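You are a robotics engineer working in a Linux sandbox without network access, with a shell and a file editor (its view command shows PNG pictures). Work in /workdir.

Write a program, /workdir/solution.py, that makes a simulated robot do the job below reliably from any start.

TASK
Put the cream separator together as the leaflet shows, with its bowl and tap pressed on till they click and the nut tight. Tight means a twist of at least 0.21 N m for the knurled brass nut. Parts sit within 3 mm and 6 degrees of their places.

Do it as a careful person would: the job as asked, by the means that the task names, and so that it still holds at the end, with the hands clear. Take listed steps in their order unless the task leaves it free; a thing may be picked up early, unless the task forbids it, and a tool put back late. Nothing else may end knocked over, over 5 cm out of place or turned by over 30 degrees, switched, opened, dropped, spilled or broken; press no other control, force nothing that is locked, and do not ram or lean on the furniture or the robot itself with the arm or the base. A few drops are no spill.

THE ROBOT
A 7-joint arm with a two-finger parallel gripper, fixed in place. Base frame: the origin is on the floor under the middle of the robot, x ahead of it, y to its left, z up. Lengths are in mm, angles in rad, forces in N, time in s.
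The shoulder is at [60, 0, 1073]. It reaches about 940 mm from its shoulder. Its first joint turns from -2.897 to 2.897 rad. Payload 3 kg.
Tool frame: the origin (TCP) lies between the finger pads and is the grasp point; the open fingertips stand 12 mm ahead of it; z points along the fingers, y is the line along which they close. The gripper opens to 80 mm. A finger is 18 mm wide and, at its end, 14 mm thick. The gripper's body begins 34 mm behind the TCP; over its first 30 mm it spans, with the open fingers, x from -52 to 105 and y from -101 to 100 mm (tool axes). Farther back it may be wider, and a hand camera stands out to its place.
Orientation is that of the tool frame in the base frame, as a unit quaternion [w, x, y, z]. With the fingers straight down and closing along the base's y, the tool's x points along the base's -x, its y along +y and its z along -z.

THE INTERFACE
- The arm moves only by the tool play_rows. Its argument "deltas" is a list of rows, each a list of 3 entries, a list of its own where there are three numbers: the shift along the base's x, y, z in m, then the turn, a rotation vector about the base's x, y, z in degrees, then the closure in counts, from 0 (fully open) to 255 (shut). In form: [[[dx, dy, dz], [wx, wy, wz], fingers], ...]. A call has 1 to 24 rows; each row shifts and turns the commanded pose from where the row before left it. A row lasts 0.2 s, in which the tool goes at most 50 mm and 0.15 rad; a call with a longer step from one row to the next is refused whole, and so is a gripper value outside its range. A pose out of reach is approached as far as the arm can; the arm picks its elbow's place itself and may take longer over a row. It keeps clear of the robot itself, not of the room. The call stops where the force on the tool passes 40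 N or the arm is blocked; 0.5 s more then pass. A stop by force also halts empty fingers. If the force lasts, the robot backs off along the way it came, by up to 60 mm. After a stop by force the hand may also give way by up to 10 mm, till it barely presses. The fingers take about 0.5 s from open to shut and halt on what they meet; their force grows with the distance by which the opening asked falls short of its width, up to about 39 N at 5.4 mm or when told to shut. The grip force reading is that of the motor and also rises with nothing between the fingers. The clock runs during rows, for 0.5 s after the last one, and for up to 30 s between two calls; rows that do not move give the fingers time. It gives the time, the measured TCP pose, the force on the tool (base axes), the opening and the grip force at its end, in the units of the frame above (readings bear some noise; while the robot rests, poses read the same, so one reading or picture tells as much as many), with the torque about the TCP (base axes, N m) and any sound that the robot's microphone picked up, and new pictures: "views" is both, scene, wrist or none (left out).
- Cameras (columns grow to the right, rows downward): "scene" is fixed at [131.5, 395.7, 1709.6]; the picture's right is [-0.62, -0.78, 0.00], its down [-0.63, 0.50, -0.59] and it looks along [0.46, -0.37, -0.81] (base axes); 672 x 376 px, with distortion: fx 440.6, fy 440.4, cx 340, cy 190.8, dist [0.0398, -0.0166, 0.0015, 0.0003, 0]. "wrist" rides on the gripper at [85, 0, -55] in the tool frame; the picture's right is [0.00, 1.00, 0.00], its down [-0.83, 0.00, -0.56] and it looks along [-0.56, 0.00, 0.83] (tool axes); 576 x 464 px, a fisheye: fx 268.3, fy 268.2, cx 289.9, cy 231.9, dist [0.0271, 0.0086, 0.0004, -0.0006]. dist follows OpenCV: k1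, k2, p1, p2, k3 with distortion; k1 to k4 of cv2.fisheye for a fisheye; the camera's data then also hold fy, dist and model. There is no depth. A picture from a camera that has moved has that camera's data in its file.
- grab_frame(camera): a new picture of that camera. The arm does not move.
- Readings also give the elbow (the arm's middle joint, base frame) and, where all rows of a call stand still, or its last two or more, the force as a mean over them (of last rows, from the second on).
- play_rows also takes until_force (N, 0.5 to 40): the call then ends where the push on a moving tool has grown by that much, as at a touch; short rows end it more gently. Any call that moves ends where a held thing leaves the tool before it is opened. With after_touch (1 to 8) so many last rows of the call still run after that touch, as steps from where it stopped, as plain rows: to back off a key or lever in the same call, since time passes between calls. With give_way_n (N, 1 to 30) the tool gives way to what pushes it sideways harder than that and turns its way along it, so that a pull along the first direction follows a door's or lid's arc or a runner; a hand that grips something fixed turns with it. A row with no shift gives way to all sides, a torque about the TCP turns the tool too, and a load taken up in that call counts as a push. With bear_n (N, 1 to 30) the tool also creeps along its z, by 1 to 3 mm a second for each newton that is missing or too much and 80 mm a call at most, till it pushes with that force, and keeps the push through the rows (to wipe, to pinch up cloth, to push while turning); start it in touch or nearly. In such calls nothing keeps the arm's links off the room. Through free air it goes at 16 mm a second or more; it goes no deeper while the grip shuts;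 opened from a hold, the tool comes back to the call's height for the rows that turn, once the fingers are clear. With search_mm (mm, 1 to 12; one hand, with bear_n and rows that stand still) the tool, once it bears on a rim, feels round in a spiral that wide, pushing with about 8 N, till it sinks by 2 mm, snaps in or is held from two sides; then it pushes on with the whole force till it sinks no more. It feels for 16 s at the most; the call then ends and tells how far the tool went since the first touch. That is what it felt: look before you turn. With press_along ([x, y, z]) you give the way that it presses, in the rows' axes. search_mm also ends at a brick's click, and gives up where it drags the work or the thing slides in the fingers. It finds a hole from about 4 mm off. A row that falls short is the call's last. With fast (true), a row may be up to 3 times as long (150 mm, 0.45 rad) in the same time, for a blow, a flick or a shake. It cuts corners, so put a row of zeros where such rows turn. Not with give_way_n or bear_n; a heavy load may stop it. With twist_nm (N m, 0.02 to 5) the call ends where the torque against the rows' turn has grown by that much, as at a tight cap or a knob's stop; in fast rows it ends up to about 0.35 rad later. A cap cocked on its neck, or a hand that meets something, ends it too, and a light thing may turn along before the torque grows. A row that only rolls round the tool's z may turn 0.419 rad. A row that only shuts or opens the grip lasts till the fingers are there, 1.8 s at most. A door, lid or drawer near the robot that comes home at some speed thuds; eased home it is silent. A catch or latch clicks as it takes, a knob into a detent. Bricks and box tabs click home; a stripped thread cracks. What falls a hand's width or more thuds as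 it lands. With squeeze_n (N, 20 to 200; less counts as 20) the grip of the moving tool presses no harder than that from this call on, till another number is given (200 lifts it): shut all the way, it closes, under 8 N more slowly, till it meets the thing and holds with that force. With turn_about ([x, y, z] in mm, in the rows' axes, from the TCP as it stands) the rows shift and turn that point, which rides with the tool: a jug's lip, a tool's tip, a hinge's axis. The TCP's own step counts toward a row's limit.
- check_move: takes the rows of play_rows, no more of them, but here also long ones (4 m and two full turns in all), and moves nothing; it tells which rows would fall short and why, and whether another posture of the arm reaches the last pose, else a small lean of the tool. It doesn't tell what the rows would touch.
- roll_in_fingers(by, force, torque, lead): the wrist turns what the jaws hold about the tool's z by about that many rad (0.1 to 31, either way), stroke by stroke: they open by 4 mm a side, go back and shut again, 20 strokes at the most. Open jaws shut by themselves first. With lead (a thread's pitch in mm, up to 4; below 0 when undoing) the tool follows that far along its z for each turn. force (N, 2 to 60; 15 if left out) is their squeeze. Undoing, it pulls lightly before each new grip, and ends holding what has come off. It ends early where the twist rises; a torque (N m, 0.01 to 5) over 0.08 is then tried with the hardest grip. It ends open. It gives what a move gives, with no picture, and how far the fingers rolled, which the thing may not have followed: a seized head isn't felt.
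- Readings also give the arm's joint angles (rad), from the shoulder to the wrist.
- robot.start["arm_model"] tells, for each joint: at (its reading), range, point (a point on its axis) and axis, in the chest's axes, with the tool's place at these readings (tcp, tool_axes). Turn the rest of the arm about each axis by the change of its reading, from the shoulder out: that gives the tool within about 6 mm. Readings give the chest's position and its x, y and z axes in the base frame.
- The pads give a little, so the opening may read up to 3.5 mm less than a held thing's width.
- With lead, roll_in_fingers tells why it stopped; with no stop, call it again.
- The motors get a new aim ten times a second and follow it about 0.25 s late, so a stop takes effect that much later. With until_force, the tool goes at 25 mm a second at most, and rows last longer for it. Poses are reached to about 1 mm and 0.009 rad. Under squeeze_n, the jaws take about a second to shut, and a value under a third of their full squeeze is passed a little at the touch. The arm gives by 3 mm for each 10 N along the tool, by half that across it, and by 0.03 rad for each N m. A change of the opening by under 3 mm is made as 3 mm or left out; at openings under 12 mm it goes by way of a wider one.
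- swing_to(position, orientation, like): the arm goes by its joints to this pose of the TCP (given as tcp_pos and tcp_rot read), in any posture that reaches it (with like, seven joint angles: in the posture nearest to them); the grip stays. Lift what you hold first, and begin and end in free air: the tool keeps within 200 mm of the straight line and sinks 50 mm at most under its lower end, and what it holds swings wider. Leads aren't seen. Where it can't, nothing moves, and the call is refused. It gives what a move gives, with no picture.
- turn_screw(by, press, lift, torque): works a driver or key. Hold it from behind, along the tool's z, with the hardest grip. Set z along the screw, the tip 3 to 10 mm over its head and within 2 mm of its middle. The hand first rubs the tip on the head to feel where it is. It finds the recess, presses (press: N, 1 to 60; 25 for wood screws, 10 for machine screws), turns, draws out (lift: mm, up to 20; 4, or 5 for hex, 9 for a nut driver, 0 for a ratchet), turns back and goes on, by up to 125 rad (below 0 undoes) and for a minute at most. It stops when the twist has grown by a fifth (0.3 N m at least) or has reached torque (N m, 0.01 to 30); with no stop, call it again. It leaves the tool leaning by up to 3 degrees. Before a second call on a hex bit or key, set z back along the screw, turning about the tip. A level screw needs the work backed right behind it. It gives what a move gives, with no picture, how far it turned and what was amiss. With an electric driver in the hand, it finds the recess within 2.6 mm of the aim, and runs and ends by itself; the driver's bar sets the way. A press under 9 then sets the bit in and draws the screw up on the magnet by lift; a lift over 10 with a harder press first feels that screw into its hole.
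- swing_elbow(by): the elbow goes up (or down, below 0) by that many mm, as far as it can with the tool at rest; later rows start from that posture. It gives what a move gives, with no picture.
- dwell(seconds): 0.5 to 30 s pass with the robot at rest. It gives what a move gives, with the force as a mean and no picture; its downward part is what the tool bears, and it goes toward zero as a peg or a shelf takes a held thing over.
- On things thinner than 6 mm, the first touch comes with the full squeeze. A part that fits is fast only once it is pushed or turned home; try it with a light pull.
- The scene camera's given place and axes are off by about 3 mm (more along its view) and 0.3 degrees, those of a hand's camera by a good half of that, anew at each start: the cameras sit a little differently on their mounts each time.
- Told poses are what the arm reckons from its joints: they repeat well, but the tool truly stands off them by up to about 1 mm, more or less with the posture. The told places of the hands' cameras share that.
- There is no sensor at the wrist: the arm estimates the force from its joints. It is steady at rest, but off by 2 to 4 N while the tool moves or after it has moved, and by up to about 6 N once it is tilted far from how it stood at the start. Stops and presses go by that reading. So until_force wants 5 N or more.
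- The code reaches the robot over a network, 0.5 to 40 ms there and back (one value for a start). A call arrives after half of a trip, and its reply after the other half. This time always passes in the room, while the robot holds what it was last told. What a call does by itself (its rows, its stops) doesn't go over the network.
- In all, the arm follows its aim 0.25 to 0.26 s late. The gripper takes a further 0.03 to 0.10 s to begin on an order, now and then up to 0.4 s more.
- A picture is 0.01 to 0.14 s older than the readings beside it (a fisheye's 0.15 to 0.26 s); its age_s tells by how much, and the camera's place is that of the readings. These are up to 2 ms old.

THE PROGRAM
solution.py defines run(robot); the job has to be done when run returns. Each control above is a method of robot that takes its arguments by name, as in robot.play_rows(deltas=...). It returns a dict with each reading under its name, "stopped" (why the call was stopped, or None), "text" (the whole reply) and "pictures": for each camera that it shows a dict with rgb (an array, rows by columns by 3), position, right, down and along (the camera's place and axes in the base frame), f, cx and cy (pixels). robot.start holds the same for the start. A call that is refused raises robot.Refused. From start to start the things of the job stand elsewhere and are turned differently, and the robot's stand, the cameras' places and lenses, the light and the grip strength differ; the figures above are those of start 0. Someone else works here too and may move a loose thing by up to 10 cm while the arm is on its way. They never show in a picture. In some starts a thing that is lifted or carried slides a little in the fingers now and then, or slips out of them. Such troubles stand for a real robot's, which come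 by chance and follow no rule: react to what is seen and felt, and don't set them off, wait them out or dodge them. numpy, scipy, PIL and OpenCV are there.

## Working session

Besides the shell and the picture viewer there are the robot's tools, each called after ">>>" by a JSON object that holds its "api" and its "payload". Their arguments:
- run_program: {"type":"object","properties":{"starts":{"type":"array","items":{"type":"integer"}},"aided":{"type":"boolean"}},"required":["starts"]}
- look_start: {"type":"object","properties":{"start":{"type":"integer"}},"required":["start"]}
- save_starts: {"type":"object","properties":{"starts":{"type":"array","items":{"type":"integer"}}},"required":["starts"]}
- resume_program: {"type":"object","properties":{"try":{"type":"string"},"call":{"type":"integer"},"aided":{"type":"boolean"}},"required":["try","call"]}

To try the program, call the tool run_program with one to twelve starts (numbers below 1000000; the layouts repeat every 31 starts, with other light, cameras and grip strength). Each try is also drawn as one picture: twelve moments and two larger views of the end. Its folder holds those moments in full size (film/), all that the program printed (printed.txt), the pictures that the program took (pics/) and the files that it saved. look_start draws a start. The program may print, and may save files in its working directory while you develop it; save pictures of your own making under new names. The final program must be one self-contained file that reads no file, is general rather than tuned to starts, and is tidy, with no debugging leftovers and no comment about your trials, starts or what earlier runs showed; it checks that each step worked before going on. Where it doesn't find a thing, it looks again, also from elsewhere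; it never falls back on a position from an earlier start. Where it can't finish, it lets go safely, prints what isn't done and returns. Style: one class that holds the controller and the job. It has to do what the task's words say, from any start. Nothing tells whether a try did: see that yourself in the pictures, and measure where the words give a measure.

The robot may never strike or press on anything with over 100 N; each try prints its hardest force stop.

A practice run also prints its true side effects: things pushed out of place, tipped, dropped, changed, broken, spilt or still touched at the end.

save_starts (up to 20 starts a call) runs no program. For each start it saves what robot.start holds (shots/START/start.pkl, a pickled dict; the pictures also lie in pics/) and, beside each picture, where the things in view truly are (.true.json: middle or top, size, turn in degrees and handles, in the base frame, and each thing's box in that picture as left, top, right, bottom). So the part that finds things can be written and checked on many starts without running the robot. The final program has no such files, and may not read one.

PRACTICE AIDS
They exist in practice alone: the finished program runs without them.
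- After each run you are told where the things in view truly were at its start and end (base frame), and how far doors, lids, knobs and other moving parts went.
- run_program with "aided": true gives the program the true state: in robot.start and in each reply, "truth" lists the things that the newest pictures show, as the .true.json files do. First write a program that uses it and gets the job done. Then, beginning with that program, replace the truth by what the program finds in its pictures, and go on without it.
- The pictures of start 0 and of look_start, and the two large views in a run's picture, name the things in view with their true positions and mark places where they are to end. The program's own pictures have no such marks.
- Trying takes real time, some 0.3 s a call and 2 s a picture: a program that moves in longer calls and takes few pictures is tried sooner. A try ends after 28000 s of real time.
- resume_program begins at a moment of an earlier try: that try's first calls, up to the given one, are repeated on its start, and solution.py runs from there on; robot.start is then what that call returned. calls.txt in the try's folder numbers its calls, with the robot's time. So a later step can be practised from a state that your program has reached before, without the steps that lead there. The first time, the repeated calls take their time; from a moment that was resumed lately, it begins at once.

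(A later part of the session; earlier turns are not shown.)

>>> {"api": "run_program", "payload": {"starts": [20,15,23,26,27,28,29,30]}}

```text
start 20: the program ran to its end; ended at 708 s after 357 calls; force stops 0; side effects: none; picture: runs/021_start20/film.png
truly, at the start (base frame, mm): white cone disc middle [218.0, 550.0, 779.0], turned -47.0 degrees; white cone disc middle [280.0, 482.0, 779.0], turned -47.0 degrees; white cone disc middle [343.0, 414.0, 779.0], turned -47.0 degrees; white cone disc middle [285.0, 612.0, 779.0], turned -47.0 degrees; white cone disc middle [348.0, 544.0, 779.0], turned -47.0 degrees; red top disc middle [410.0, 477.0, 784.0], turned -47.0 degrees; separator bowl hood middle [534.0, 584.0, 769.0], turned 102.0 degrees; blue skim milk spout middle [612.0, 226.0, 753.0], turned -68.0 degrees; yellow cream spout middle [760.0, 32.0, 753.0], turned -130.0 degrees; white float chamber middle [441.0, 325.0, 763.0], turned 150.0 degrees; orange float middle [706.0, 537.0, 751.0], turned 147.0 degrees; separator milk tank middle [914.0, 179.0, 785.0], turned 23.0 degrees; separator bowl base middle [505.0, 768.0, 777.0], turned 143.0 degrees; knurled brass nut middle [601.0, 648.0, 746.0], turned 68.0 degrees; black milk tap middle [454.0, 668.0, 794.0], turned -78.0 degrees; disc holder middle [314.0, 513.0, 768.0], turned -47.0 degrees
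truly, at the end (base frame, mm): blue skim milk spout middle [594.0, 416.0, 875.0], turned -99.0 degrees; yellow cream spout middle [629.0, 374.0, 895.0], turned 10.0 degrees; white float chamber middle [622.0, 410.0, 925.0], turned 150.0 degrees; separator milk tank middle [621.0, 410.0, 987.0], turned 2.0 degrees; black milk tap middle [621.0, 410.0, 1006.0], turned -108.0 degrees; cream separator crank middle [701.0, 490.0, 777.0], turned to 0.0 degrees (shut 0.0, open 360.0)
truly, parts that move: cream separator crank turns from 0 (shut) to 360 (open) degrees: 0 at the start, 0 to 0 on the way, 0 at the end
The separator is together.

start 15: the program ran to its end; ended at 767 s after 381 calls; force stops 0; side effects: none; picture: runs/021_start15/film.png
truly, at the start (base frame, mm): white cone disc middle [378.0, 602.0, 779.0], turned -119.0 degrees; white cone disc middle [333.0, 521.0, 779.0], turned -119.0 degrees; white cone disc middle [289.0, 441.0, 779.0], turned -119.0 degrees; white cone disc middle [458.0, 557.0, 779.0], turned -119.0 degrees; white cone disc middle [414.0, 477.0, 779.0], turned -119.0 degrees; red top disc middle [370.0, 396.0, 784.0], turned -119.0 degrees; separator bowl hood middle [637.0, 95.0, 769.0], turned -19.0 degrees; blue skim milk spout middle [327.0, 31.0, 753.0], turned 159.0 degrees; yellow cream spout middle [323.0, -214.0, 753.0], turned -178.0 degrees; white float chamber middle [340.0, 252.0, 763.0], turned -94.0 degrees; orange float middle [504.0, 54.0, 751.0], turned -25.0 degrees; separator milk tank middle [543.0, -126.0, 785.0], turned -100.0 degrees; separator bowl base middle [611.0, 325.0, 777.0], turned 160.0 degrees; knurled brass nut middle [444.0, 295.0, 746.0], turned 124.0 degrees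; black milk tap middle [585.0, 641.0, 794.0], turned -69.0 degrees; disc holder middle [374.0, 499.0, 768.0], turned -119.0 degrees
truly, at the end (base frame, mm): blue skim milk spout middle [463.0, 224.0, 875.0], turned -145.0 degrees; yellow cream spout middle [459.0, 169.0, 895.0], turned -37.0 degrees; white float chamber middle [479.0, 200.0, 925.0], turned -63.0 degrees; separator milk tank middle [479.0, 199.0, 987.0], turned -49.0 degrees; black milk tap middle [479.0, 199.0, 1006.0], turned -89.0 degrees; cream separator crank middle [592.0, 200.0, 777.0], turned to 0.0 degrees (shut 0.0, open 360.0)
truly, parts that move: cream separator crank turns from 0 (shut) to 360 (open) degrees: 0 at the start, 0 to 0 on the way, 0 at the end
Trying again, as the chamber doesn't sit as it should.
The separator is together.

start 23: the program ran to its end; ended at 747 s after 365 calls; force stops 0; side effects: none; picture: runs/021_start23/film.png
truly, at the start (base frame, mm): white cone disc middle [248.0, 572.0, 779.0], turned -50.0 degrees; white cone disc middle [306.0, 501.0, 779.0], turned -50.0 degrees; white cone disc middle [365.0, 431.0, 779.0], turned -50.0 degrees; white cone disc middle [318.0, 631.0, 779.0], turned -50.0 degrees; white cone disc middle [377.0, 560.0, 779.0], turned -50.0 degrees; red top disc middle [436.0, 490.0, 784.0], turned -50.0 degrees; separator bowl hood middle [623.0, 564.0, 769.0], turned 32.0 degrees; blue skim milk spout middle [636.0, 162.0, 753.0], turned 172.0 degrees; yellow cream spout middle [810.0, -47.0, 753.0], turned 109.0 degrees; white float chamber middle [465.0, 340.0, 763.0], turned -42.0 degrees; orange float middle [759.0, 452.0, 751.0], turned 136.0 degrees; separator milk tank middle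 [937.0, 184.0, 785.0], turned -131.0 degrees; separator bowl base middle [482.0, 674.0, 777.0], turned -121.0 degrees; knurled brass nut middle [538.0, 608.0, 746.0], turned -4.0 degrees; black milk tap middle [387.0, 743.0, 794.0], turned -47.0 degrees; disc holder middle [342.0, 531.0, 768.0], turned -50.0 degrees
truly, at the end (base frame, mm): blue skim milk spout middle [593.0, 415.0, 875.0], turned -99.0 degrees; yellow cream spout middle [629.0, 375.0, 895.0], turned 12.0 degrees; white float chamber middle [622.0, 411.0, 925.0], turned -26.0 degrees; separator milk tank middle [622.0, 410.0, 987.0], turned -153.0 degrees; black milk tap middle [622.0, 410.0, 1006.0], turned -67.0 degrees; cream separator crank middle [701.0, 490.0, 777.0], turned to 0.0 degrees (shut 0.0, open 360.0)
truly, parts that move: cream separator crank turns from 0 (shut) to 360 (open) degrees: 0 at the start, 0 to 0 on the way, 0 at the end
Trying again, as the chamber slipped out of the fingers.
The separator is together.

start 26: the program ran to its end; ended at 652 s after 329 calls; force stops 0; side effects: none; picture: runs/021_start26/film.png
truly, at the start (base frame, mm): white cone disc middle [434.0, 500.0, 779.0], turned -79.0 degrees; white cone disc middle [452.0, 409.0, 779.0], turned -79.0 degrees; white cone disc middle [469.0, 319.0, 779.0], turned -79.0 degrees; white cone disc middle [524.0, 517.0, 779.0], turned -79.0 degrees; white cone disc middle [542.0, 427.0, 779.0], turned -79.0 degrees; red top disc middle [560.0, 337.0, 784.0], turned -79.0 degrees; separator bowl hood middle [723.0, 41.0, 769.0], turned 148.0 degrees; blue skim milk spout middle [426.0, -90.0, 753.0], turned -177.0 degrees; yellow cream spout middle [439.0, -314.0, 753.0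], turned -178.0 degrees; white float chamber middle [429.0, 176.0, 763.0], turned -111.0 degrees; orange float middle [607.0, -41.0, 751.0], turned 134.0 degrees; separator milk tank middle [649.0, -237.0, 785.0], turned 1.0 degrees; separator bowl base middle [681.0, 426.0, 777.0], turned 72.0 degrees; knurled brass nut middle [696.0, 265.0, 746.0], turned 54.0 degrees; black milk tap middle [709.0, 549.0, 794.0], turned -114.0 degrees
truly, at the end (base frame, mm): blue skim milk spout middle [563.0, 124.0, 875.0], turned -145.0 degrees; yellow cream spout middle [560.0, 69.0, 895.0], turned -35.0 degrees; white float chamber middle [580.0, 99.0, 925.0], turned -111.0 degrees; separator milk tank middle [580.0, 99.0, 987.0], turned 30.0 degrees; black milk tap middle [580.0, 99.0, 1006.0], turned -134.0 degrees; cream separator crank middle [692.0, 100.0, 777.0], turned to 0.0 degrees (shut 0.0, open 360.0)
truly, parts that move: cream separator crank turns from 0 (shut) to 360 (open) degrees: 0 at the start, 0 to 0 on the way, 0 at the end
The separator is together.

start 27: the program ran to its end; ended at 673 s after 337 calls; force stops 0; side effects: none; picture: runs/021_start27/film.png
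truly, at the start (base frame, mm): white cone disc middle [136.0, 465.0, 779.0], turned -45.0 degrees; white cone disc middle [202.0, 400.0, 779.0], turned -45.0 degrees; white cone disc middle [268.0, 336.0, 779.0], turned -45.0 degrees; white cone disc middle [201.0, 531.0, 779.0], turned -45.0 degrees; white cone disc middle [266.0, 466.0, 779.0], turned -45.0 degrees; red top disc middle [332.0, 402.0, 784.0], turned -45.0 degrees; separator bowl hood middle [440.0, 646.0, 769.0], turned 27.0 degrees; blue skim milk spout middle [616.0, 171.0, 753.0], turned 126.0 degrees; yellow cream spout middle [690.0, -22.0, 753.0], turned -137.0 degrees; white float chamber middle [419.0, 257.0, 763.0], turned 99.0 degrees; orange float middle [725.0, 345.0, 751.0], turned -163.0 degrees; separator milk tank middle [858.0, 102.0, 785.0], turned -49.0 degrees; separator bowl base middle [544.0, 486.0, 777.0], turned -163.0 degrees; knurled brass nut middle [429.0, 541.0, 746.0], turned 4.0 degrees; black milk tap middle [309.0, 646.0, 794.0], turned -43.0 degrees
truly, at the end (base frame, mm): separator bowl hood middle [551.0, 339.0, 878.0], turned 16.0 degrees; blue skim milk spout middle [522.0, 345.0, 875.0], turned -99.0 degrees; yellow cream spout middle [891.0, -148.0, 753.0], turned -128.0 degrees; white float chamber middle [419.0, 257.0, 763.0], turned 99.0 degrees; orange float middle [725.0, 345.0, 751.0], turned -163.0 degrees; separator milk tank middle [858.0, 102.0, 785.0], turned -49.0 degrees; separator bowl base middle [552.0, 339.0, 881.0], turned 16.0 degrees; knurled brass nut middle [552.0, 339.0, 913.0], turned 62.0 degrees; black milk tap middle [309.0, 646.0, 794.0], turned -43.0 degrees; cream separator crank middle [631.0, 419.0, 777.0], turned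 to 0.0 degrees (shut 0.0, open 360.0)
truly, parts that move: cream separator crank turns from 0 (shut) to 360 (open) degrees: 0 at the start, 0 to 0 on the way, 0 at the end
Trying again, as the arm was stopped on its way.
Trying again, as the blue spout slipped out of the fingers.
Trying again, as the arm was stopped on its way.
Trying again, as the yellow spout slipped out of the fingers.
Trying again, as there is no room to take the yellow spout.
Trying again, as there is no room to take the yellow spout.
Trying again, as there is no room to take the yellow spout.
Trying again, as there is no room to take the yellow spout.
Trying again, as there is no room to take the yellow spout.
Trying again, as there is no room to take the yellow spout.
Stopped, as the yellow spout couldn't be put on. Not put on: yellow spout, chamber, float, tank, tap

start 28: the program ran to its end; ended at 736 s after 363 calls; force stops 0; side effects: none; picture: runs/021_start28/film.png
truly, at the start (base frame, mm): white cone disc middle [444.0, 542.0, 779.0], turned -90.0 degrees; white cone disc middle [444.0, 450.0, 779.0], turned -90.0 degrees; white cone disc middle [444.0, 358.0, 779.0], turned -90.0 degrees; white cone disc middle [536.0, 542.0, 779.0], turned -90.0 degrees; white cone disc middle [536.0, 450.0, 779.0], turned -90.0 degrees; red top disc middle [536.0, 358.0, 784.0], turned -90.0 degrees; separator bowl hood middle [771.0, 340.0, 769.0], turned -111.0 degrees; blue skim milk spout middle [459.0, 31.0, 753.0], turned -175.0 degrees; yellow cream spout middle [458.0, -229.0, 753.0], turned 174.0 degrees; white float chamber middle [460.0, 222.0, 763.0], turned 73.0 degrees; orange float middle [777.0, 112.0, 751.0], turned 169.0 degrees; separator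 milk tank middle [665.0, -178.0, 785.0], turned -108.0 degrees; separator bowl base middle [657.0, 369.0, 777.0], turned -179.0 degrees; knurled brass nut middle [542.0, 641.0, 746.0], turned -18.0 degrees; black milk tap middle [708.0, 483.0, 794.0], turned -90.0 degrees; disc holder middle [490.0, 450.0, 768.0], turned -90.0 degrees
truly, at the end (base frame, mm): blue skim milk spout middle [613.0, 174.0, 875.0], turned -144.0 degrees; yellow cream spout middle [610.0, 119.0, 895.0], turned -33.0 degrees; white float chamber middle [631.0, 150.0, 925.0], turned 64.0 degrees; separator milk tank middle [630.0, 149.0, 987.0], turned -79.0 degrees; black milk tap middle [630.0, 149.0, 1006.0], turned -100.0 degrees; cream separator crank middle [742.0, 150.0, 777.0], turned to 0.0 degrees (shut 0.0, open 360.0)
truly, parts that move: cream separator crank turns from 0 (shut) to 360 (open) degrees: 0 at the start, 0 to 0 on the way, 0 at the end
Trying again, as the base slipped out of the fingers.
The separator is together.

start 29: the program ran to its end; ended at 867 s after 377 calls; force stops 0; side effects: none; picture: runs/021_start29/film.png
truly, at the start (base frame, mm): white cone disc middle [1.0, 626.0, 779.0], turned -45.0 degrees; white cone disc middle [66.0, 561.0, 779.0], turned -45.0 degrees; white cone disc middle [132.0, 496.0, 779.0], turned -45.0 degrees; white cone disc middle [66.0, 692.0, 779.0], turned -45.0 degrees; white cone disc middle [132.0, 626.0, 779.0], turned -45.0 degrees; red top disc middle [197.0, 561.0, 784.0], turned -45.0 degrees; separator bowl hood middle [457.0, 608.0, 769.0], turned 105.0 degrees; blue skim milk spout middle [396.0, 304.0, 753.0], turned -59.0 degrees; yellow cream spout middle [523.0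, 128.0, 753.0], turned -135.0 degrees; white float chamber middle [272.0, 437.0, 763.0], turned 177.0 degrees; orange float middle [554.0, 453.0, 751.0], turned -73.0 degrees; separator milk tank middle [758.0, 170.0, 785.0], turned -124.0 degrees; separator bowl base middle [322.0, 655.0, 777.0], turned 71.0 degrees; knurled brass nut middle [91.0, 443.0, 746.0], turned -133.0 degrees; black milk tap middle [210.0, 715.0, 794.0], turned -30.0 degrees; disc holder middle [99.0, 594.0, 768.0], turned -45.0 degrees
truly, at the end (base frame, mm): blue skim milk spout middle [382.0, 486.0, 875.0], turned -100.0 degrees; yellow cream spout middle [417.0, 444.0, 895.0], turned 10.0 degrees; white float chamber middle [410.0, 480.0, 925.0], turned -130.0 degrees; separator milk tank middle [411.0, 481.0, 987.0], turned -74.0 degrees; black milk tap middle [411.0, 481.0, 1006.0], turned -60.0 degrees; cream separator crank middle [489.0, 560.0, 777.0], turned to 0.0 degrees (shut 0.0, open 360.0)
truly, parts that move: cream separator crank turns from 0 (shut) to 360 (open) degrees: 0 at the start, 0 to 0 on the way, 0 at the end
Trying again, as the chamber slipped out of the fingers.
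Trying again, as the arm was stopped on its way.
Trying again, as the base slipped out of the fingers.
The separator is together.

start 30: the program ran to its end; ended at 1879 s after 386 calls; force stops 0; side effects: none; picture: runs/021_start30/film.png
truly, at the start (base frame, mm): white cone disc middle [126.0, 497.0, 779.0], turned -52.0 degrees; white cone disc middle [183.0, 424.0, 779.0], turned -52.0 degrees; white cone disc middle [240.0, 352.0, 779.0], turned -52.0 degrees; white cone disc middle [199.0, 553.0, 779.0], turned -52.0 degrees; white cone disc middle [256.0, 481.0, 779.0], turned -52.0 degrees; red top disc middle [313.0, 409.0, 784.0], turned -52.0 degrees; separator bowl hood middle [462.0, 575.0, 769.0], turned -9.0 degrees; blue skim milk spout middle [551.0, 134.0, 753.0], turned 128.0 degrees; yellow cream spout middle [698.0, -64.0, 753.0], turned -136.0 degrees; white float chamber middle [417.0, 232.0, 763.0], turned 22.0 degrees; orange float middle [647.0, 256.0, 751.0], turned -126.0 degrees; separator milk tank middle [843.0, 86.0, 785.0], turned -137.0 degrees; separator bowl base middle [490.0, 717.0, 777.0], turned -178.0 degrees; knurled brass nut middle [303.0, 667.0, 746.0], turned 10.0 degrees; black milk tap middle [381.0, 777.0, 794.0], turned -58.0 degrees; cream separator crank middle [631.0, 419.0, 777.0], turned to 0.0 degrees (shut 0.0, open 360.0)
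truly, at the end (base frame, mm): separator bowl hood middle [551.0, 340.0, 878.0], turned -31.0 degrees; blue skim milk spout middle [551.0, 134.0, 753.0], turned 128.0 degrees; yellow cream spout middle [698.0, -64.0, 753.0], turned -136.0 degrees; white float chamber middle [417.0, 232.0, 763.0], turned 22.0 degrees; orange float middle [647.0, 256.0, 751.0], turned -126.0 degrees; separator milk tank middle [843.0, 86.0, 785.0], turned -137.0 degrees; separator bowl base middle [552.0, 339.0, 881.0], turned 52.0 degrees; knurled brass nut middle [552.0, 339.0, 913.0], turned -16.0 degrees; black milk tap middle [381.0, 777.0, 794.0], turned -58.0 degrees; cream separator crank middle [631.0, 419.0, 777.0], turned to 0.0 degrees (shut 0.0, open 360.0); cream separator leaflet middle [764.0, 560.0, 873.0], turned -43.0 degrees; disc holder middle [219.0, 453.0, 768.0], turned -52.0 degrees
truly, parts that move: cream separator crank turns from 0 (shut) to 360 (open) degrees: 0 at the start, 0 to 0 on the way, 0 at the end
Trying again, as the arm was stopped on its way.
Trying again, as the nut slipped out of the fingers.
Trying again, as the nut doesn't sit as it should.
Trying again, as the nut doesn't sit as it should.
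Trying again, as the nut doesn't sit as it should.
Trying again, as the nut doesn't sit as it should.
Trying again, as the nut doesn't sit as it should.
Trying again, as the nut doesn't sit as it should.
Stopped, as the nut couldn't be put on. Not put on: nut, blue spout, yellow spout, chamber, float, tank, tap
```

```bash
cd /workdir && sed -n '/^install blue/,$p' runs/021_start27/log.txt | cut -c1-230 | grep -v "^ fit.*held" | head -150
```

```text
install blue spout
 grasp blue spout cost 1 tilt 0 q [0.22, 0.47, 0.0, 2.36, 0.0, 0.32, 1.01]
 grasp chamber cost 2 tilt 0 q [0.62, 0.36, 0.0, 2.56, 0.0, 0.22, 0.1]
 grasp float cost 29 tilt 24 q [0.4, 1.11, 0.0, 1.12, 0.49, 1.03, 1.16]
pick blue spout
   222 491.0 play_1 [550.8, 339.3, 967.2] F[-0.1, -0.4, -0.2] Tz-0.07 w8.6 g0 q[0.7, 0.26, -0.1, 2.0, 0.06, 0.88, 0.64] 
 grasp blue spout cost 1 tilt 0 q [0.22, 0.47, 0.0, 2.36, 0.0, 0.32, 1.01]
   223 493.6 swing [550.2, 111.4, 967.1] F[0.9, -0.4, -0.5] Tz-0.17 w8.6 g0 q[0.3, 0.01, -0.07, 2.35, 0.0, 0.78, 1.01] 
   224 494.9 play_4 [550.9, 112.2, 813.6] F[0.9, -0.7, 0.3] Tz-0.11 w8.6 g0 q[0.22, 0.36, 0.0, 2.38, -0.0, 0.41, 1.01] 
   225 495.6 play_1 [550.6, 112.2, 813.4] F[1.2, -0.9, 0.3] Tz-0.11 w8.6 g0 q[0.22, 0.36, 0.0, 2.38, -0.0, 0.4, 1.01] 
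 fit ['blue spout']  n225 0.90 at [592.3 154.  740. ] d [0.3 0.4 0. ] rot [0. 0. 0.] tilt 0.0
 fit ['blue spout']  n225 0.91 at [592.3 154.  740. ] d [-0.  0.  0.] rot [0.  0.  1.6] tilt 0.0
take blue spout
   226 498.1 play_9 [550.5, 112.3, 771.4] F[1.4, -0.7, 0.3] Tz-0.09 w8.6 g0 q[0.22, 0.47, 0.0, 2.35, -0.0, 0.32, 1.02] 
   227 499.0 play_1 [550.4, 112.5, 772.0] F[0.9, -0.5, 0.0] Tz-0.18 w1.6 g34 q[0.22, 0.47, 0.0, 2.35, -0.0, 0.32, 1.02] 
   228 500.3 play_3 [549.9, 112.7, 813.0] F[0.4, -0.5, -0.8] Tz-0.07 w1.6 g34 q[0.23, 0.36, -0.0, 2.38, -0.0, 0.41, 1.02] 
   229 501.1 play_1 [550.1, 112.7, 813.0] F[0.3, -0.5, -0.9] Tz-0.07 w1.6 g34 q[0.23, 0.36, -0.0, 2.38, -0.0, 0.41, 1.02] 
seat blue spout
   230 502.8 play_5 [550.1, 112.6, 947.3] F[1.4, 0.3, -0.1] Tz-0.19 w0.0 g27 q[0.23, 0.04, -0.0, 2.36, 0.0, 0.73, 1.02] stopped in row 4: the held thing left the tool; the commanded pose is now the measured one
!! seat: LookupError('the arm was stopped on its way')
   231 503.5 play_1 [550.1, 112.6, 977.2] F[0.4, -0.1, -0.1] Tz-0.32 w0.0 g26 q[0.23, -0.01, 0.0, 2.34, 0.0, 0.81, 1.02] 
   232 504.2 play_1 [550.3, 112.7, 977.6] F[0.7, -0.6, 0.1] Tz-0.33 w0.0 g27 q[0.23, -0.01, 0.0, 2.34, 0.0, 0.81, 1.02] 
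seat blue spout
   233 505.5 play_1 [550.0, 112.9, 1007.2] F[1.0, 0.8, -0.1] Tz-0.19 w0.0 g26 q[0.22, -0.05, 0.0, 2.31, 0.0, 0.89, 1.02] 
   234 508.8 swing [609.7, 340.3, 1007.4] F[1.1, -1.5, 0.3] Tz-0.15 w0.0 g26 q[0.51, 0.39, 0.05, 1.7, -0.02, 1.12, -0.87] 
   235 509.7 play_1 [609.8, 339.5, 974.5] F[0.9, -0.6, 0.0] Tz0.12 w0.0 g27 q[0.55, 0.42, 0.01, 1.73, 0.0, 1.05, -0.87] 
lower blue spout
   236 512.5 play_8 [610.2, 340.0, 916.4] F[1.6, 0.0, 0.4] Tz0.02 w0.0 g27 q[0.54, 0.5, 0.01, 1.77, -0.0, 0.93, -0.87] 
   237 513.2 play_1 [610.1, 340.0, 916.4] F[1.3, -0.1, 0.3] Tz0.03 w0.0 g26 q[0.54, 0.5, 0.01, 1.77, -0.0, 0.93, -0.87] 
!! lower: LookupError('the blue spout slipped out of the fingers')
!! seat: LookupError('the blue spout slipped out of the fingers')
   238 514.4 play_1 [609.7, 339.7, 946.2] F[0.5, -0.3, -0.5] Tz-0.17 w0.0 g27 q[0.54, 0.45, 0.02, 1.76, -0.0, 0.99, -0.87] 
   239 515.4 play_1 [609.7, 339.7, 946.3] F[1.0, -0.2, 0.0] Tz-0.18 w10.0 g0 q[0.54, 0.46, 0.02, 1.75, -0.0, 0.99, -0.87] 
mend blue spout
   240 516.1 play_1 [609.8, 340.0, 938.7] F[0.8, -0.7, 0.6] Tz-0.02 w10.0 g0 q[0.54, 0.47, 0.02, 1.76, -0.0, 0.98, -0.87] 
   241 516.8 play_1 [609.7, 340.0, 938.9] F[0.9, -0.9, 0.6] Tz-0.02 w10.0 g0 q[0.54, 0.46, 0.02, 1.76, -0.0, 0.98, -0.87] 
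 fit ['blue spout']  n241 0.20 at [553.  338.8 861.9] d [ 1.6 -0.6 -0.1] rot [1.  0.7 0.1] tilt 1.2
   242 517.8 play_1 [609.8, 339.9, 964.5] F[1.1, -1.4, 0.7] Tz-0.26 w10.0 g0 q[0.54, 0.43, 0.02, 1.74, -0.0, 1.03, -0.87] 
   243 518.5 play_1 [609.7, 339.8, 964.3] F[1.4, -1.4, 0.5] Tz-0.26 w10.0 g0 q[0.54, 0.43, 0.02, 1.74, -0.0, 1.03, -0.87] 
 fit ['blue spout']  n243 0.29 at [557.1 339.  854.9] d [ 5.7 -0.4 -7.1] rot [-1.6 -1.  -0.6] tilt 1.9
   244 519.4 play_1 [609.7, 339.8, 964.3] F[1.3, -1.5, 0.5] Tz-0.26 w10.0 g0 q[0.54, 0.43, 0.02, 1.74, -0.0, 1.03, -0.87] 
 fit ['blue spout']  n244 0.53 at [551.1 339.5 842. ] d [ -0.3   0.1 -20. ] rot [ 2.4  3.7 -4.2] tilt 4.4
find_parts 
   245 520.9 play_3 [610.4, 340.2, 1080.5] F[0.8, -0.5, 0.6] Tz0.00 w10.0 g0 q[0.52, 0.34, 0.03, 1.58, -0.0, 1.28, -0.87] 
   246 522.9 swing [248.6, 437.9, 1080.2] F[2.4, -1.2, 0.0] Tz-0.05 w10.0 g0 q[1.12, -0.22, 0.04, 2.29, 0.01, 1.07, -0.01] 
   247 523.6 play_1 [249.1, 437.9, 1080.3] F[2.3, -1.4, 0.0] Tz-0.05 w10.0 g0 q[1.12, -0.22, 0.04, 2.29, 0.01, 1.07, -0.01] 
   248 526.2 swing [556.0, 40.0, 1079.8] F[0.6, 0.7, 0.5] Tz-0.19 w10.0 g0 q[0.1, -0.16, -0.02, 2.22, -0.0, 1.07, 0.0] 
   249 527.0 play_1 [555.6, 40.1, 1080.0] F[0.7, 0.3, 0.7] Tz-0.23 w10.0 g0 q[0.1, -0.16, -0.02, 2.22, -0.0, 1.07, 0.0] 
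   250 528.9 swing [427.6, 254.4, 1080.7] F[0.4, -0.7, 0.7] Tz-0.16 w10.0 g0 q[0.6, -0.31, 0.0, 2.38, 0.0, 1.07, -0.01] 
   251 529.6 play_1 [428.0, 254.0, 1080.6] F[0.5, -0.5, 0.5] Tz-0.16 w10.0 g0 q[0.6, -0.31, 0.0, 2.38, 0.0, 1.07, -0.01] 
 grasp blue spout cost 2 tilt 0 q [0.1, 0.38, 0.0, 2.54, 0.0, 0.22, 0.62]
 grasp chamber cost 1 tilt 0 q [0.62, 0.36, 0.0, 2.56, 0.0, 0.22, 0.1]
 grasp float cost 30 tilt 24 q [0.4, 1.11, 0.0, 1.12, 0.49, 1.03, 1.16]
pick blue spout
   252 534.6 play_1 [428.0, 254.0, 1080.6] F[0.4, -0.5, 0.4] Tz-0.15 w10.0 g0 q[0.6, -0.31, 0.0, 2.38, 0.0, 1.07, -0.01] 
 grasp blue spout cost 2 tilt 0 q [0.1, 0.38, 0.0, 2.54, 0.0, 0.22, 0.62]
   253 537.5 swing [504.6, 43.0, 1080.6] F[1.3, -1.5, -0.2] Tz-0.05 w10.0 g0 q[0.09, -0.31, 0.0, 2.38, -0.0, 1.07, 0.62] 
   254 539.2 play_6 [504.2, 43.4, 813.9] F[0.8, -1.0, 0.6] Tz-0.02 w10.0 g0 q[0.09, 0.25, 0.01, 2.57, -0.01, 0.32, 0.63] 
   255 539.9 play_1 [504.0, 43.5, 813.7] F[0.7, -1.1, 0.6] Tz0.00 w10.0 g0 q[0.09, 0.25, 0.01, 2.57, -0.01, 0.32, 0.63] 
 fit ['blue spout']  n255 0.90 at [533.7  94.8 740. ] d [-0.2  0.2  0. ] rot [0. 0. 0.] tilt 0.0
 fit ['blue spout']  n255 0.92 at [533.6  94.8 740. ] d [-0.  0.  0.] rot [0.  0.  1.6] tilt 0.0
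take blue spout
   256 542.4 play_9 [503.6, 44.4, 771.5] F[0.8, -1.1, 0.0] Tz-0.11 w10.0 g0 q[0.1, 0.38, 0.0, 2.54, -0.01, 0.22, 0.64] 
   257 543.3 play_1 [503.6, 44.4, 771.6] F[0.9, -1.6, 0.5] Tz-0.12 w2.2 g34 q[0.1, 0.38, -0.0, 2.54, -0.01, 0.22, 0.64] 
   258 544.7 play_3 [502.8, 44.1, 812.7] F[1.0, -0.2, -1.2] Tz-0.06 w2.2 g34 q[0.1, 0.25, 0.0, 2.57, -0.01, 0.32, 0.64] 
   259 545.5 play_1 [503.2, 44.2, 813.1] F[0.7, -0.3, -0.8] Tz-0.05 w2.2 g34 q[0.1, 0.25, 0.0, 2.57, -0.01, 0.32, 0.64] 
seat blue spout
   260 547.4 play_5 [502.6, 44.6, 999.6] F[0.6, -1.0, -1.2] Tz-0.02 w2.2 g34 q[0.1, -0.21, 0.0, 2.51, -0.0, 0.85, 0.64] 
   261 550.5 swing [609.6, 344.5, 999.3] F[0.2, -0.8, 0.1] Tz-0.01 w2.2 g34 q[0.54, 0.36, 0.03, 1.78, -0.04, 0.99, -1.08] 
   262 551.2 play_1 [609.6, 345.0, 970.0] F[0.4, 0.0, -1.2] Tz-0.14 w2.2 g34 q[0.53, 0.4, 0.04, 1.8, -0.03, 0.93, -1.08] 
lower blue spout
   263 554.0 play_8 [609.4, 344.6, 911.3] F[1.3, -0.7, -0.8] Tz-0.17 w2.2 g34 q[0.53, 0.48, 0.04, 1.83, -0.04, 0.82, -1.08] 
   264 554.7 play_1 [609.4, 344.6, 911.5] F[1.0, -0.7, -0.8] Tz-0.18 w2.2 g33 q[0.53, 0.48, 0.04, 1.83, -0.04, 0.82, -1.08] 
   265 555.7 play_1 [609.4, 344.8, 911.3] F[1.0, -1.1, 0.0] Tz-0.22 w2.2 g34 q[0.51, 0.49, 0.05, 1.81, -0.01, 0.85, -1.11] 
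   266 557.9 play_6 [610.0, 345.5, 894.1] F[0.8, -0.7, 1.0] Tz0.04 w2.2 g34 q[0.51, 0.52, 0.05, 1.81, -0.02, 0.82, -1.11] stopped in row 6: touch
release blue spout
   267 559.1 play_1 [608.9, 344.8, 893.6] F[1.7, 0.0, -0.1] Tz-0.12 w8.1 g0 q[0.51, 0.52, 0.05, 1.82, -0.02, 0.82, -1.11] 
   268 560.2 play_3 [609.4, 345.1, 934.9] F[0.4, -0.8, 0.0] Tz-0.08 w8.1 g0 q[0.5, 0.45, 0.06, 1.8, -0.02, 0.9, -1.11] 
   269 560.9 play_1 [609.4, 345.2, 934.7] F[0.7, -0.9, 0.0] Tz-0.07 w8.1 g0 q[0.5, 0.46, 0.06, 1.8, -0.02, 0.9, -1.11] 
 fit ['blue spout']  n269 0.75 at [551.2 339.6 862.3] d [-0.1  0.2  0.3] rot [0.3 0.  0.5] tilt 0.3
install yellow spout
 grasp yellow spout cost 0 tilt 0 q [-0.11, 0.91, 0.0, 1.49, 0.0, 0.75, -1.16]
pick yellow spout
   270 562.6 play_1 [609.4, 345.1, 934.7] F[0.7, -0.9, 0.1] Tz-0.08 w8.1 g0 q[0.5, 0.46, 0.06, 1.8, -0.02, 0.9, -1.11] 
 grasp yellow spout cost 0 tilt 0 q [-0.11, 0.91, 0.0, 1.49, 0.0, 0.75, -1.16]
   271 564.5 play_1 [609.8, 343.6, 963.2] F[0.5, -1.1, 0.0] Tz-0.13 w8.1 g0 q[0.5, 0.42, 0.06, 1.78, -0.02, 0.96, -1.11] 
   272 567.0 swing [765.2, -76.0, 965.1] F[0.6, -0.7, 0.7] Tz-0.21 w8.1 g0 q[-0.11, 0.6, 0.0, 1.48, 0.0, 1.06, -1.16] 
   273 569.1 play_4 [764.9, -76.7, 812.9] F[0.6, -0.9, 0.4] Tz-0.08 w8.1 g0 q[-0.12, 0.82, 0.01, 1.52, -0.0, 0.8, -1.15] 
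   274 569.8 play_1 [765.0, -76.6, 813.0] F[0.6, -0.6, 0.6] Tz-0.09 w8.1 g0 q[-0.12, 0.82, 0.01, 1.52, -0.0, 0.8, -1.15] 
 fit ['yellow spout']  n274 0.85 at [714.8 -48.7 740. ] d [ 0.9 -1.4  0. ] rot [0. 0. 0.] tilt 0.0
 fit ['yellow spout']  n274 0.86 at [714.8 -48.7 740. ] d [-0. -0.  0.] rot [ 0.   0.  -0.5] tilt 0.0
take yellow spout
   275 570.7 play_1 [765.4, -79.0, 813.0] F[0.7, -0.3, 0.4] Tz-0.09 w8.1 g0 q[-0.12, 0.82, 0.0, 1.52, -0.0, 0.8, -1.15] 
   276 573.0 play_9 [765.7, -78.9, 769.8] F[1.3, -0.8, -0.8] Tz-0.11 w8.1 g0 q[-0.12, 0.91, 0.01, 1.48, -0.0, 0.74, -1.15] 
   277 574.0 play_1 [765.6, -78.9, 769.7] F[1.2, -1.0, -0.7] Tz-0.10 w2.4 g34 q[-0.12, 0.91, 0.01, 1.48, -0.0, 0.74, -1.15] 
   278 575.3 play_3 [765.5, -78.4, 812.7] F[1.0, -0.7, -1.1] Tz-0.25 w2.2 g34 q[-0.12, 0.83, 0.01, 1.51, -0.01, 0.81, -1.14] 
   279 576.0 play_1 [765.6, -78.4, 812.8] F[0.9, -0.8, -1.0] Tz-0.26 w2.2 g34 q[-0.12, 0.83, 0.01, 1.51, -0.01, 0.8, -1.14] 
seat yellow spout
   280 578.0 play_5 [766.4, -78.5, 997.8] F[-0.1, 0.3, -0.3] Tz-0.15 w0.0 g25 q[-0.13, 0.57, 0.02, 1.44, -0.01, 1.13, -1.14] stopped in row 5: the held thing left the tool; the commanded pose is now the measured one
!! seat: LookupError('the arm was stopped on its way')
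   281 578.7 play_1 [766.5, -78.4, 1027.0] F[1.5, 0.2, -0.4] Tz-0.04 w0.0 g26 q[-0.13, 0.55, 0.02, 1.4, -0.01, 1.2, -1.14] 
   282 579.5 play_1 [766.3, -78.6, 1027.9] F[1.1, 0.8, 0.5] Tz-0.09 w0.0 g26 q[-0.13, 0.55, 0.02, 1.4, -0.01, 1.2, -1.14] 
   283 580.6 play_1 [766.2, -78.2, 1056.9] F[0.6, 0.5, -0.2] Tz-0.20 w0.0 g26 q[-0.13, 0.54, 0.02, 1.34, -0.01, 1.26, -1.14] 
   284 581.5 play_1 [766.2, -78.4, 1058.0] F[0.0, 0.6, 0.5] Tz-0.21 w10.0 g0 q[-0.13, 0.54, 0.02, 1.34, -0.01, 1.27, -1.14] 
mend yellow spout
find_parts 
   285 584.4 swing [248.5, 438.3, 1079.8] F[0.6, -0.7, -0.4] Tz-0.14 w10.0 g0 q[1.12, -0.22, 0.05, 2.29, 0.01, 1.06, -0.0] 
   286 585.1 play_1 [249.2, 437.9, 1080.1] F[0.4, -0.7, -0.6] Tz-0.15 w10.0 g0 q[1.12, -0.22, 0.05, 2.29, 0.01, 1.07, -0.0] 
   287 587.9 swing [555.5, 40.0, 1079.8] F[1.3, 0.3, 0.0] Tz0.07 w10.0 g0 q[0.09, -0.16, -0.01, 2.22, -0.0, 1.08, 0.0] 
   288 588.6 play_1 [555.5, 40.5, 1079.8] F[1.2, 0.3, 0.0] Tz0.05 w10.0 g0 q[0.1, -0.16, -0.01, 2.22, -0.0, 1.08, 0.0] 
   289 590.3 swing [427.7, 253.9, 1080.1] F[0.3, -2.2, -0.3] Tz-0.08 w10.0 g0 q[0.6, -0.31, 0.01, 2.38, 0.0, 1.07, -0.0] 
   290 591.0 play_1 [427.8, 254.0, 1080.2] F[0.3, -1.6, -0.3] Tz-0.07 w10.0 g0 q[0.6, -0.31, 0.01, 2.38, 0.0, 1.07, -0.0] 
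 grasp yellow spout cost 5640 tilt 0 q [-0.12, 0.86, 0.0, 1.68, 0.01, 5.5, -0.01]
 grasp yellow spout cost 5640 tilt 0 q [-0.12, 0.86, 0.0, 1.68, 0.01, 5.5, -0.01]
pick yellow spout
   291 595.5 play_1 [427.8, 254.0, 1080.2] F[0.0, -1.9, -0.3] Tz-0.07 w10.0 g0 q[0.6, -0.31, 0.01, 2.38, 0.0, 1.07, -0.0] 
 grasp yellow spout cost 5640 tilt 0 q [-0.12, 0.86, 0.0, 1.68, 0.01, 5.5, -0.01]
!! pick: LookupError('there is no room to take the yellow spout')
   292 597.5 play_1 [428.0, 253.8, 1110.8] F[0.5, -1.1, -0.5] Tz0.01 w10.0 g0 q[0.59, -0.33, 0.01, 2.32, 0.0, 1.15, -0.0] 
   293 598.2 play_1 [427.8, 254.0, 1110.1] F[0.3, -1.1, -0.1] Tz0.02 w10.0 g0 q[0.59, -0.33, 0.01, 2.32, 0.0, 1.15, -0.0] 
find_parts 
   294 600.1 swing [249.2, 438.1, 1079.8] F[1.1, 0.0, 0.5] Tz-0.22 w10.0 g0 q[1.12, -0.22, 0.04, 2.29, 0.01, 1.07, -0.01] 
   295 600.8 play_1 [249.6, 437.9, 1080.2] F[1.0, 0.0, 0.6] Tz-0.21 w10.0 g0 q[1.12, -0.22, 0.04, 2.29, 0.01, 1.07, -0.01] 
   296 603.5 swing [555.8, 40.0, 1080.0] F[1.2, -0.2, -0.4] Tz-0.06 w10.0 g0 q[0.09, -0.15, -0.01, 2.22, -0.0, 1.08, 0.0] 
   297 604.2 play_1 [555.7, 40.5, 1080.1] F[1.5, -0.4, -0.4] Tz-0.07 w10.0 g0 q[0.09, -0.15, -0.01, 2.22, -0.0, 1.08, 0.0] 
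   298 606.0 swing [427.6, 254.6, 1080.1] F[0.7, -0.3, -0.2] Tz-0.18 w10.0 g0 q[0.6, -0.31, 0.01, 2.38, 0.0, 1.07, -0.0] 
   299 606.7 play_1 [428.2, 254.1, 1080.1] F[1.0, -0.3, -0.6] Tz-0.24 w10.0 g0 q[0.6, -0.3, 0.01, 2.38, 0.0, 1.07, -0.0] 
 grasp yellow spout cost 5640 tilt 0 q [-0.26, 1.09, 0.0, 1.5, -0.0, 5.61, -0.08]
 grasp yellow spout cost 5640 tilt 0 q [-0.26, 1.09, 0.0, 1.5, -0.0, 5.61, -0.08]
pick yellow spout
   300 610.0 play_1 [428.2, 254.2, 1080.1] F[1.0, -0.5, -0.8] Tz-0.24 w10.0 g0 q[0.6, -0.3, 0.01, 2.38, 0.0, 1.07, -0.0] 
 grasp yellow spout cost 5640 tilt 0 q [-0.26, 1.09, 0.0, 1.5, -0.0, 5.61, -0.08]
!! pick: LookupError('there is no room to take the yellow spout')
   301 612.0 play_1 [428.2, 254.1, 1110.8] F[1.5, -0.2, -0.1] Tz-0.12 w10.0 g0 q[0.59, -0.33, 0.01, 2.32, 0.0, 1.15, -0.0] 
   302 612.8 play_1 [428.0, 254.3, 1110.5] F[1.2, -0.4, 0.2] Tz-0.12 w10.0 g0 q[0.59, -0.33, 0.01, 2.32, 0.0, 1.15, -0.0] 
find_parts 
   303 615.2 swing [250.4, 436.9, 1080.0] F[-0.2, 0.1, -0.2] Tz-0.18 w10.0 g0 q[1.11, -0.22, 0.05, 2.29, 0.01, 1.07, -0.01] 
   304 616.7 play_1 [249.2, 437.5, 1079.8] F[0.4, -0.2, 0.0] Tz-0.20 w10.0 g0 q[1.11, -0.22, 0.05, 2.29, 0.01, 1.07, -0.01] 
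   305 619.4 swing [555.4, 40.0, 1080.0] F[-0.2, 0.9, -0.1] Tz-0.02 w10.0 g0 q[0.11, -0.15, -0.03, 2.22, -0.0, 1.08, 0.0] 
   306 620.1 play_1 [555.4, 40.5, 1080.1] F[-0.2, 0.9, -0.2] Tz-0.02 w10.0 g0 q[0.11, -0.16, -0.03, 2.22, -0.0, 1.08, 0.0] 
   307 621.8 swing [427.1, 254.7, 1080.3] F[0.3, -1.0, 0.5] Tz-0.16 w10.0 g0 q[0.6, -0.31, 0.01, 2.38, 0.0, 1.07, 0.0] 
   308 622.5 play_1 [427.6, 254.3, 1080.2] F[0.4, -0.3, 0.3] Tz-0.16 w10.0 g0 q[0.6, -0.31, 0.01, 2.38, 0.0, 1.07, -0.0] 
 grasp yellow spout cost 5640 tilt 0 q [-0.26, 0.86, 0.0, 1.69, -0.01, 5.56, -0.03]
 grasp yellow spout cost 5640 tilt 0 q [-0.26, 0.86, 0.0, 1.69, -0.01, 5.56, -0.03]
pick yellow spout
   309 624.9 play_1 [427.6, 254.3, 1080.3] F[0.5, -0.5, 0.1] Tz-0.17 w10.0 g0 q[0.6, -0.31, 0.01, 2.38, 0.0, 1.07, -0.0] 
 grasp yellow spout cost 5640 tilt 0 q [-0.26, 0.86, 0.0, 1.69, -0.01, 5.56, -0.03]
!! pick: LookupError('there is no room to take the yellow spout')
   310 626.8 play_1 [427.9, 254.5, 1110.1] F[2.2, -0.1, -0.6] Tz-0.21 w10.0 g0 q[0.59, -0.33, 0.01, 2.32, 0.0, 1.15, -0.0] 
   311 627.5 play_1 [427.7, 254.3, 1110.2] F[1.9, 0.2, -0.4] Tz-0.22 w10.0 g0 q[0.59, -0.33, 0.01, 2.32, 0.0, 1.15, -0.0] 
```

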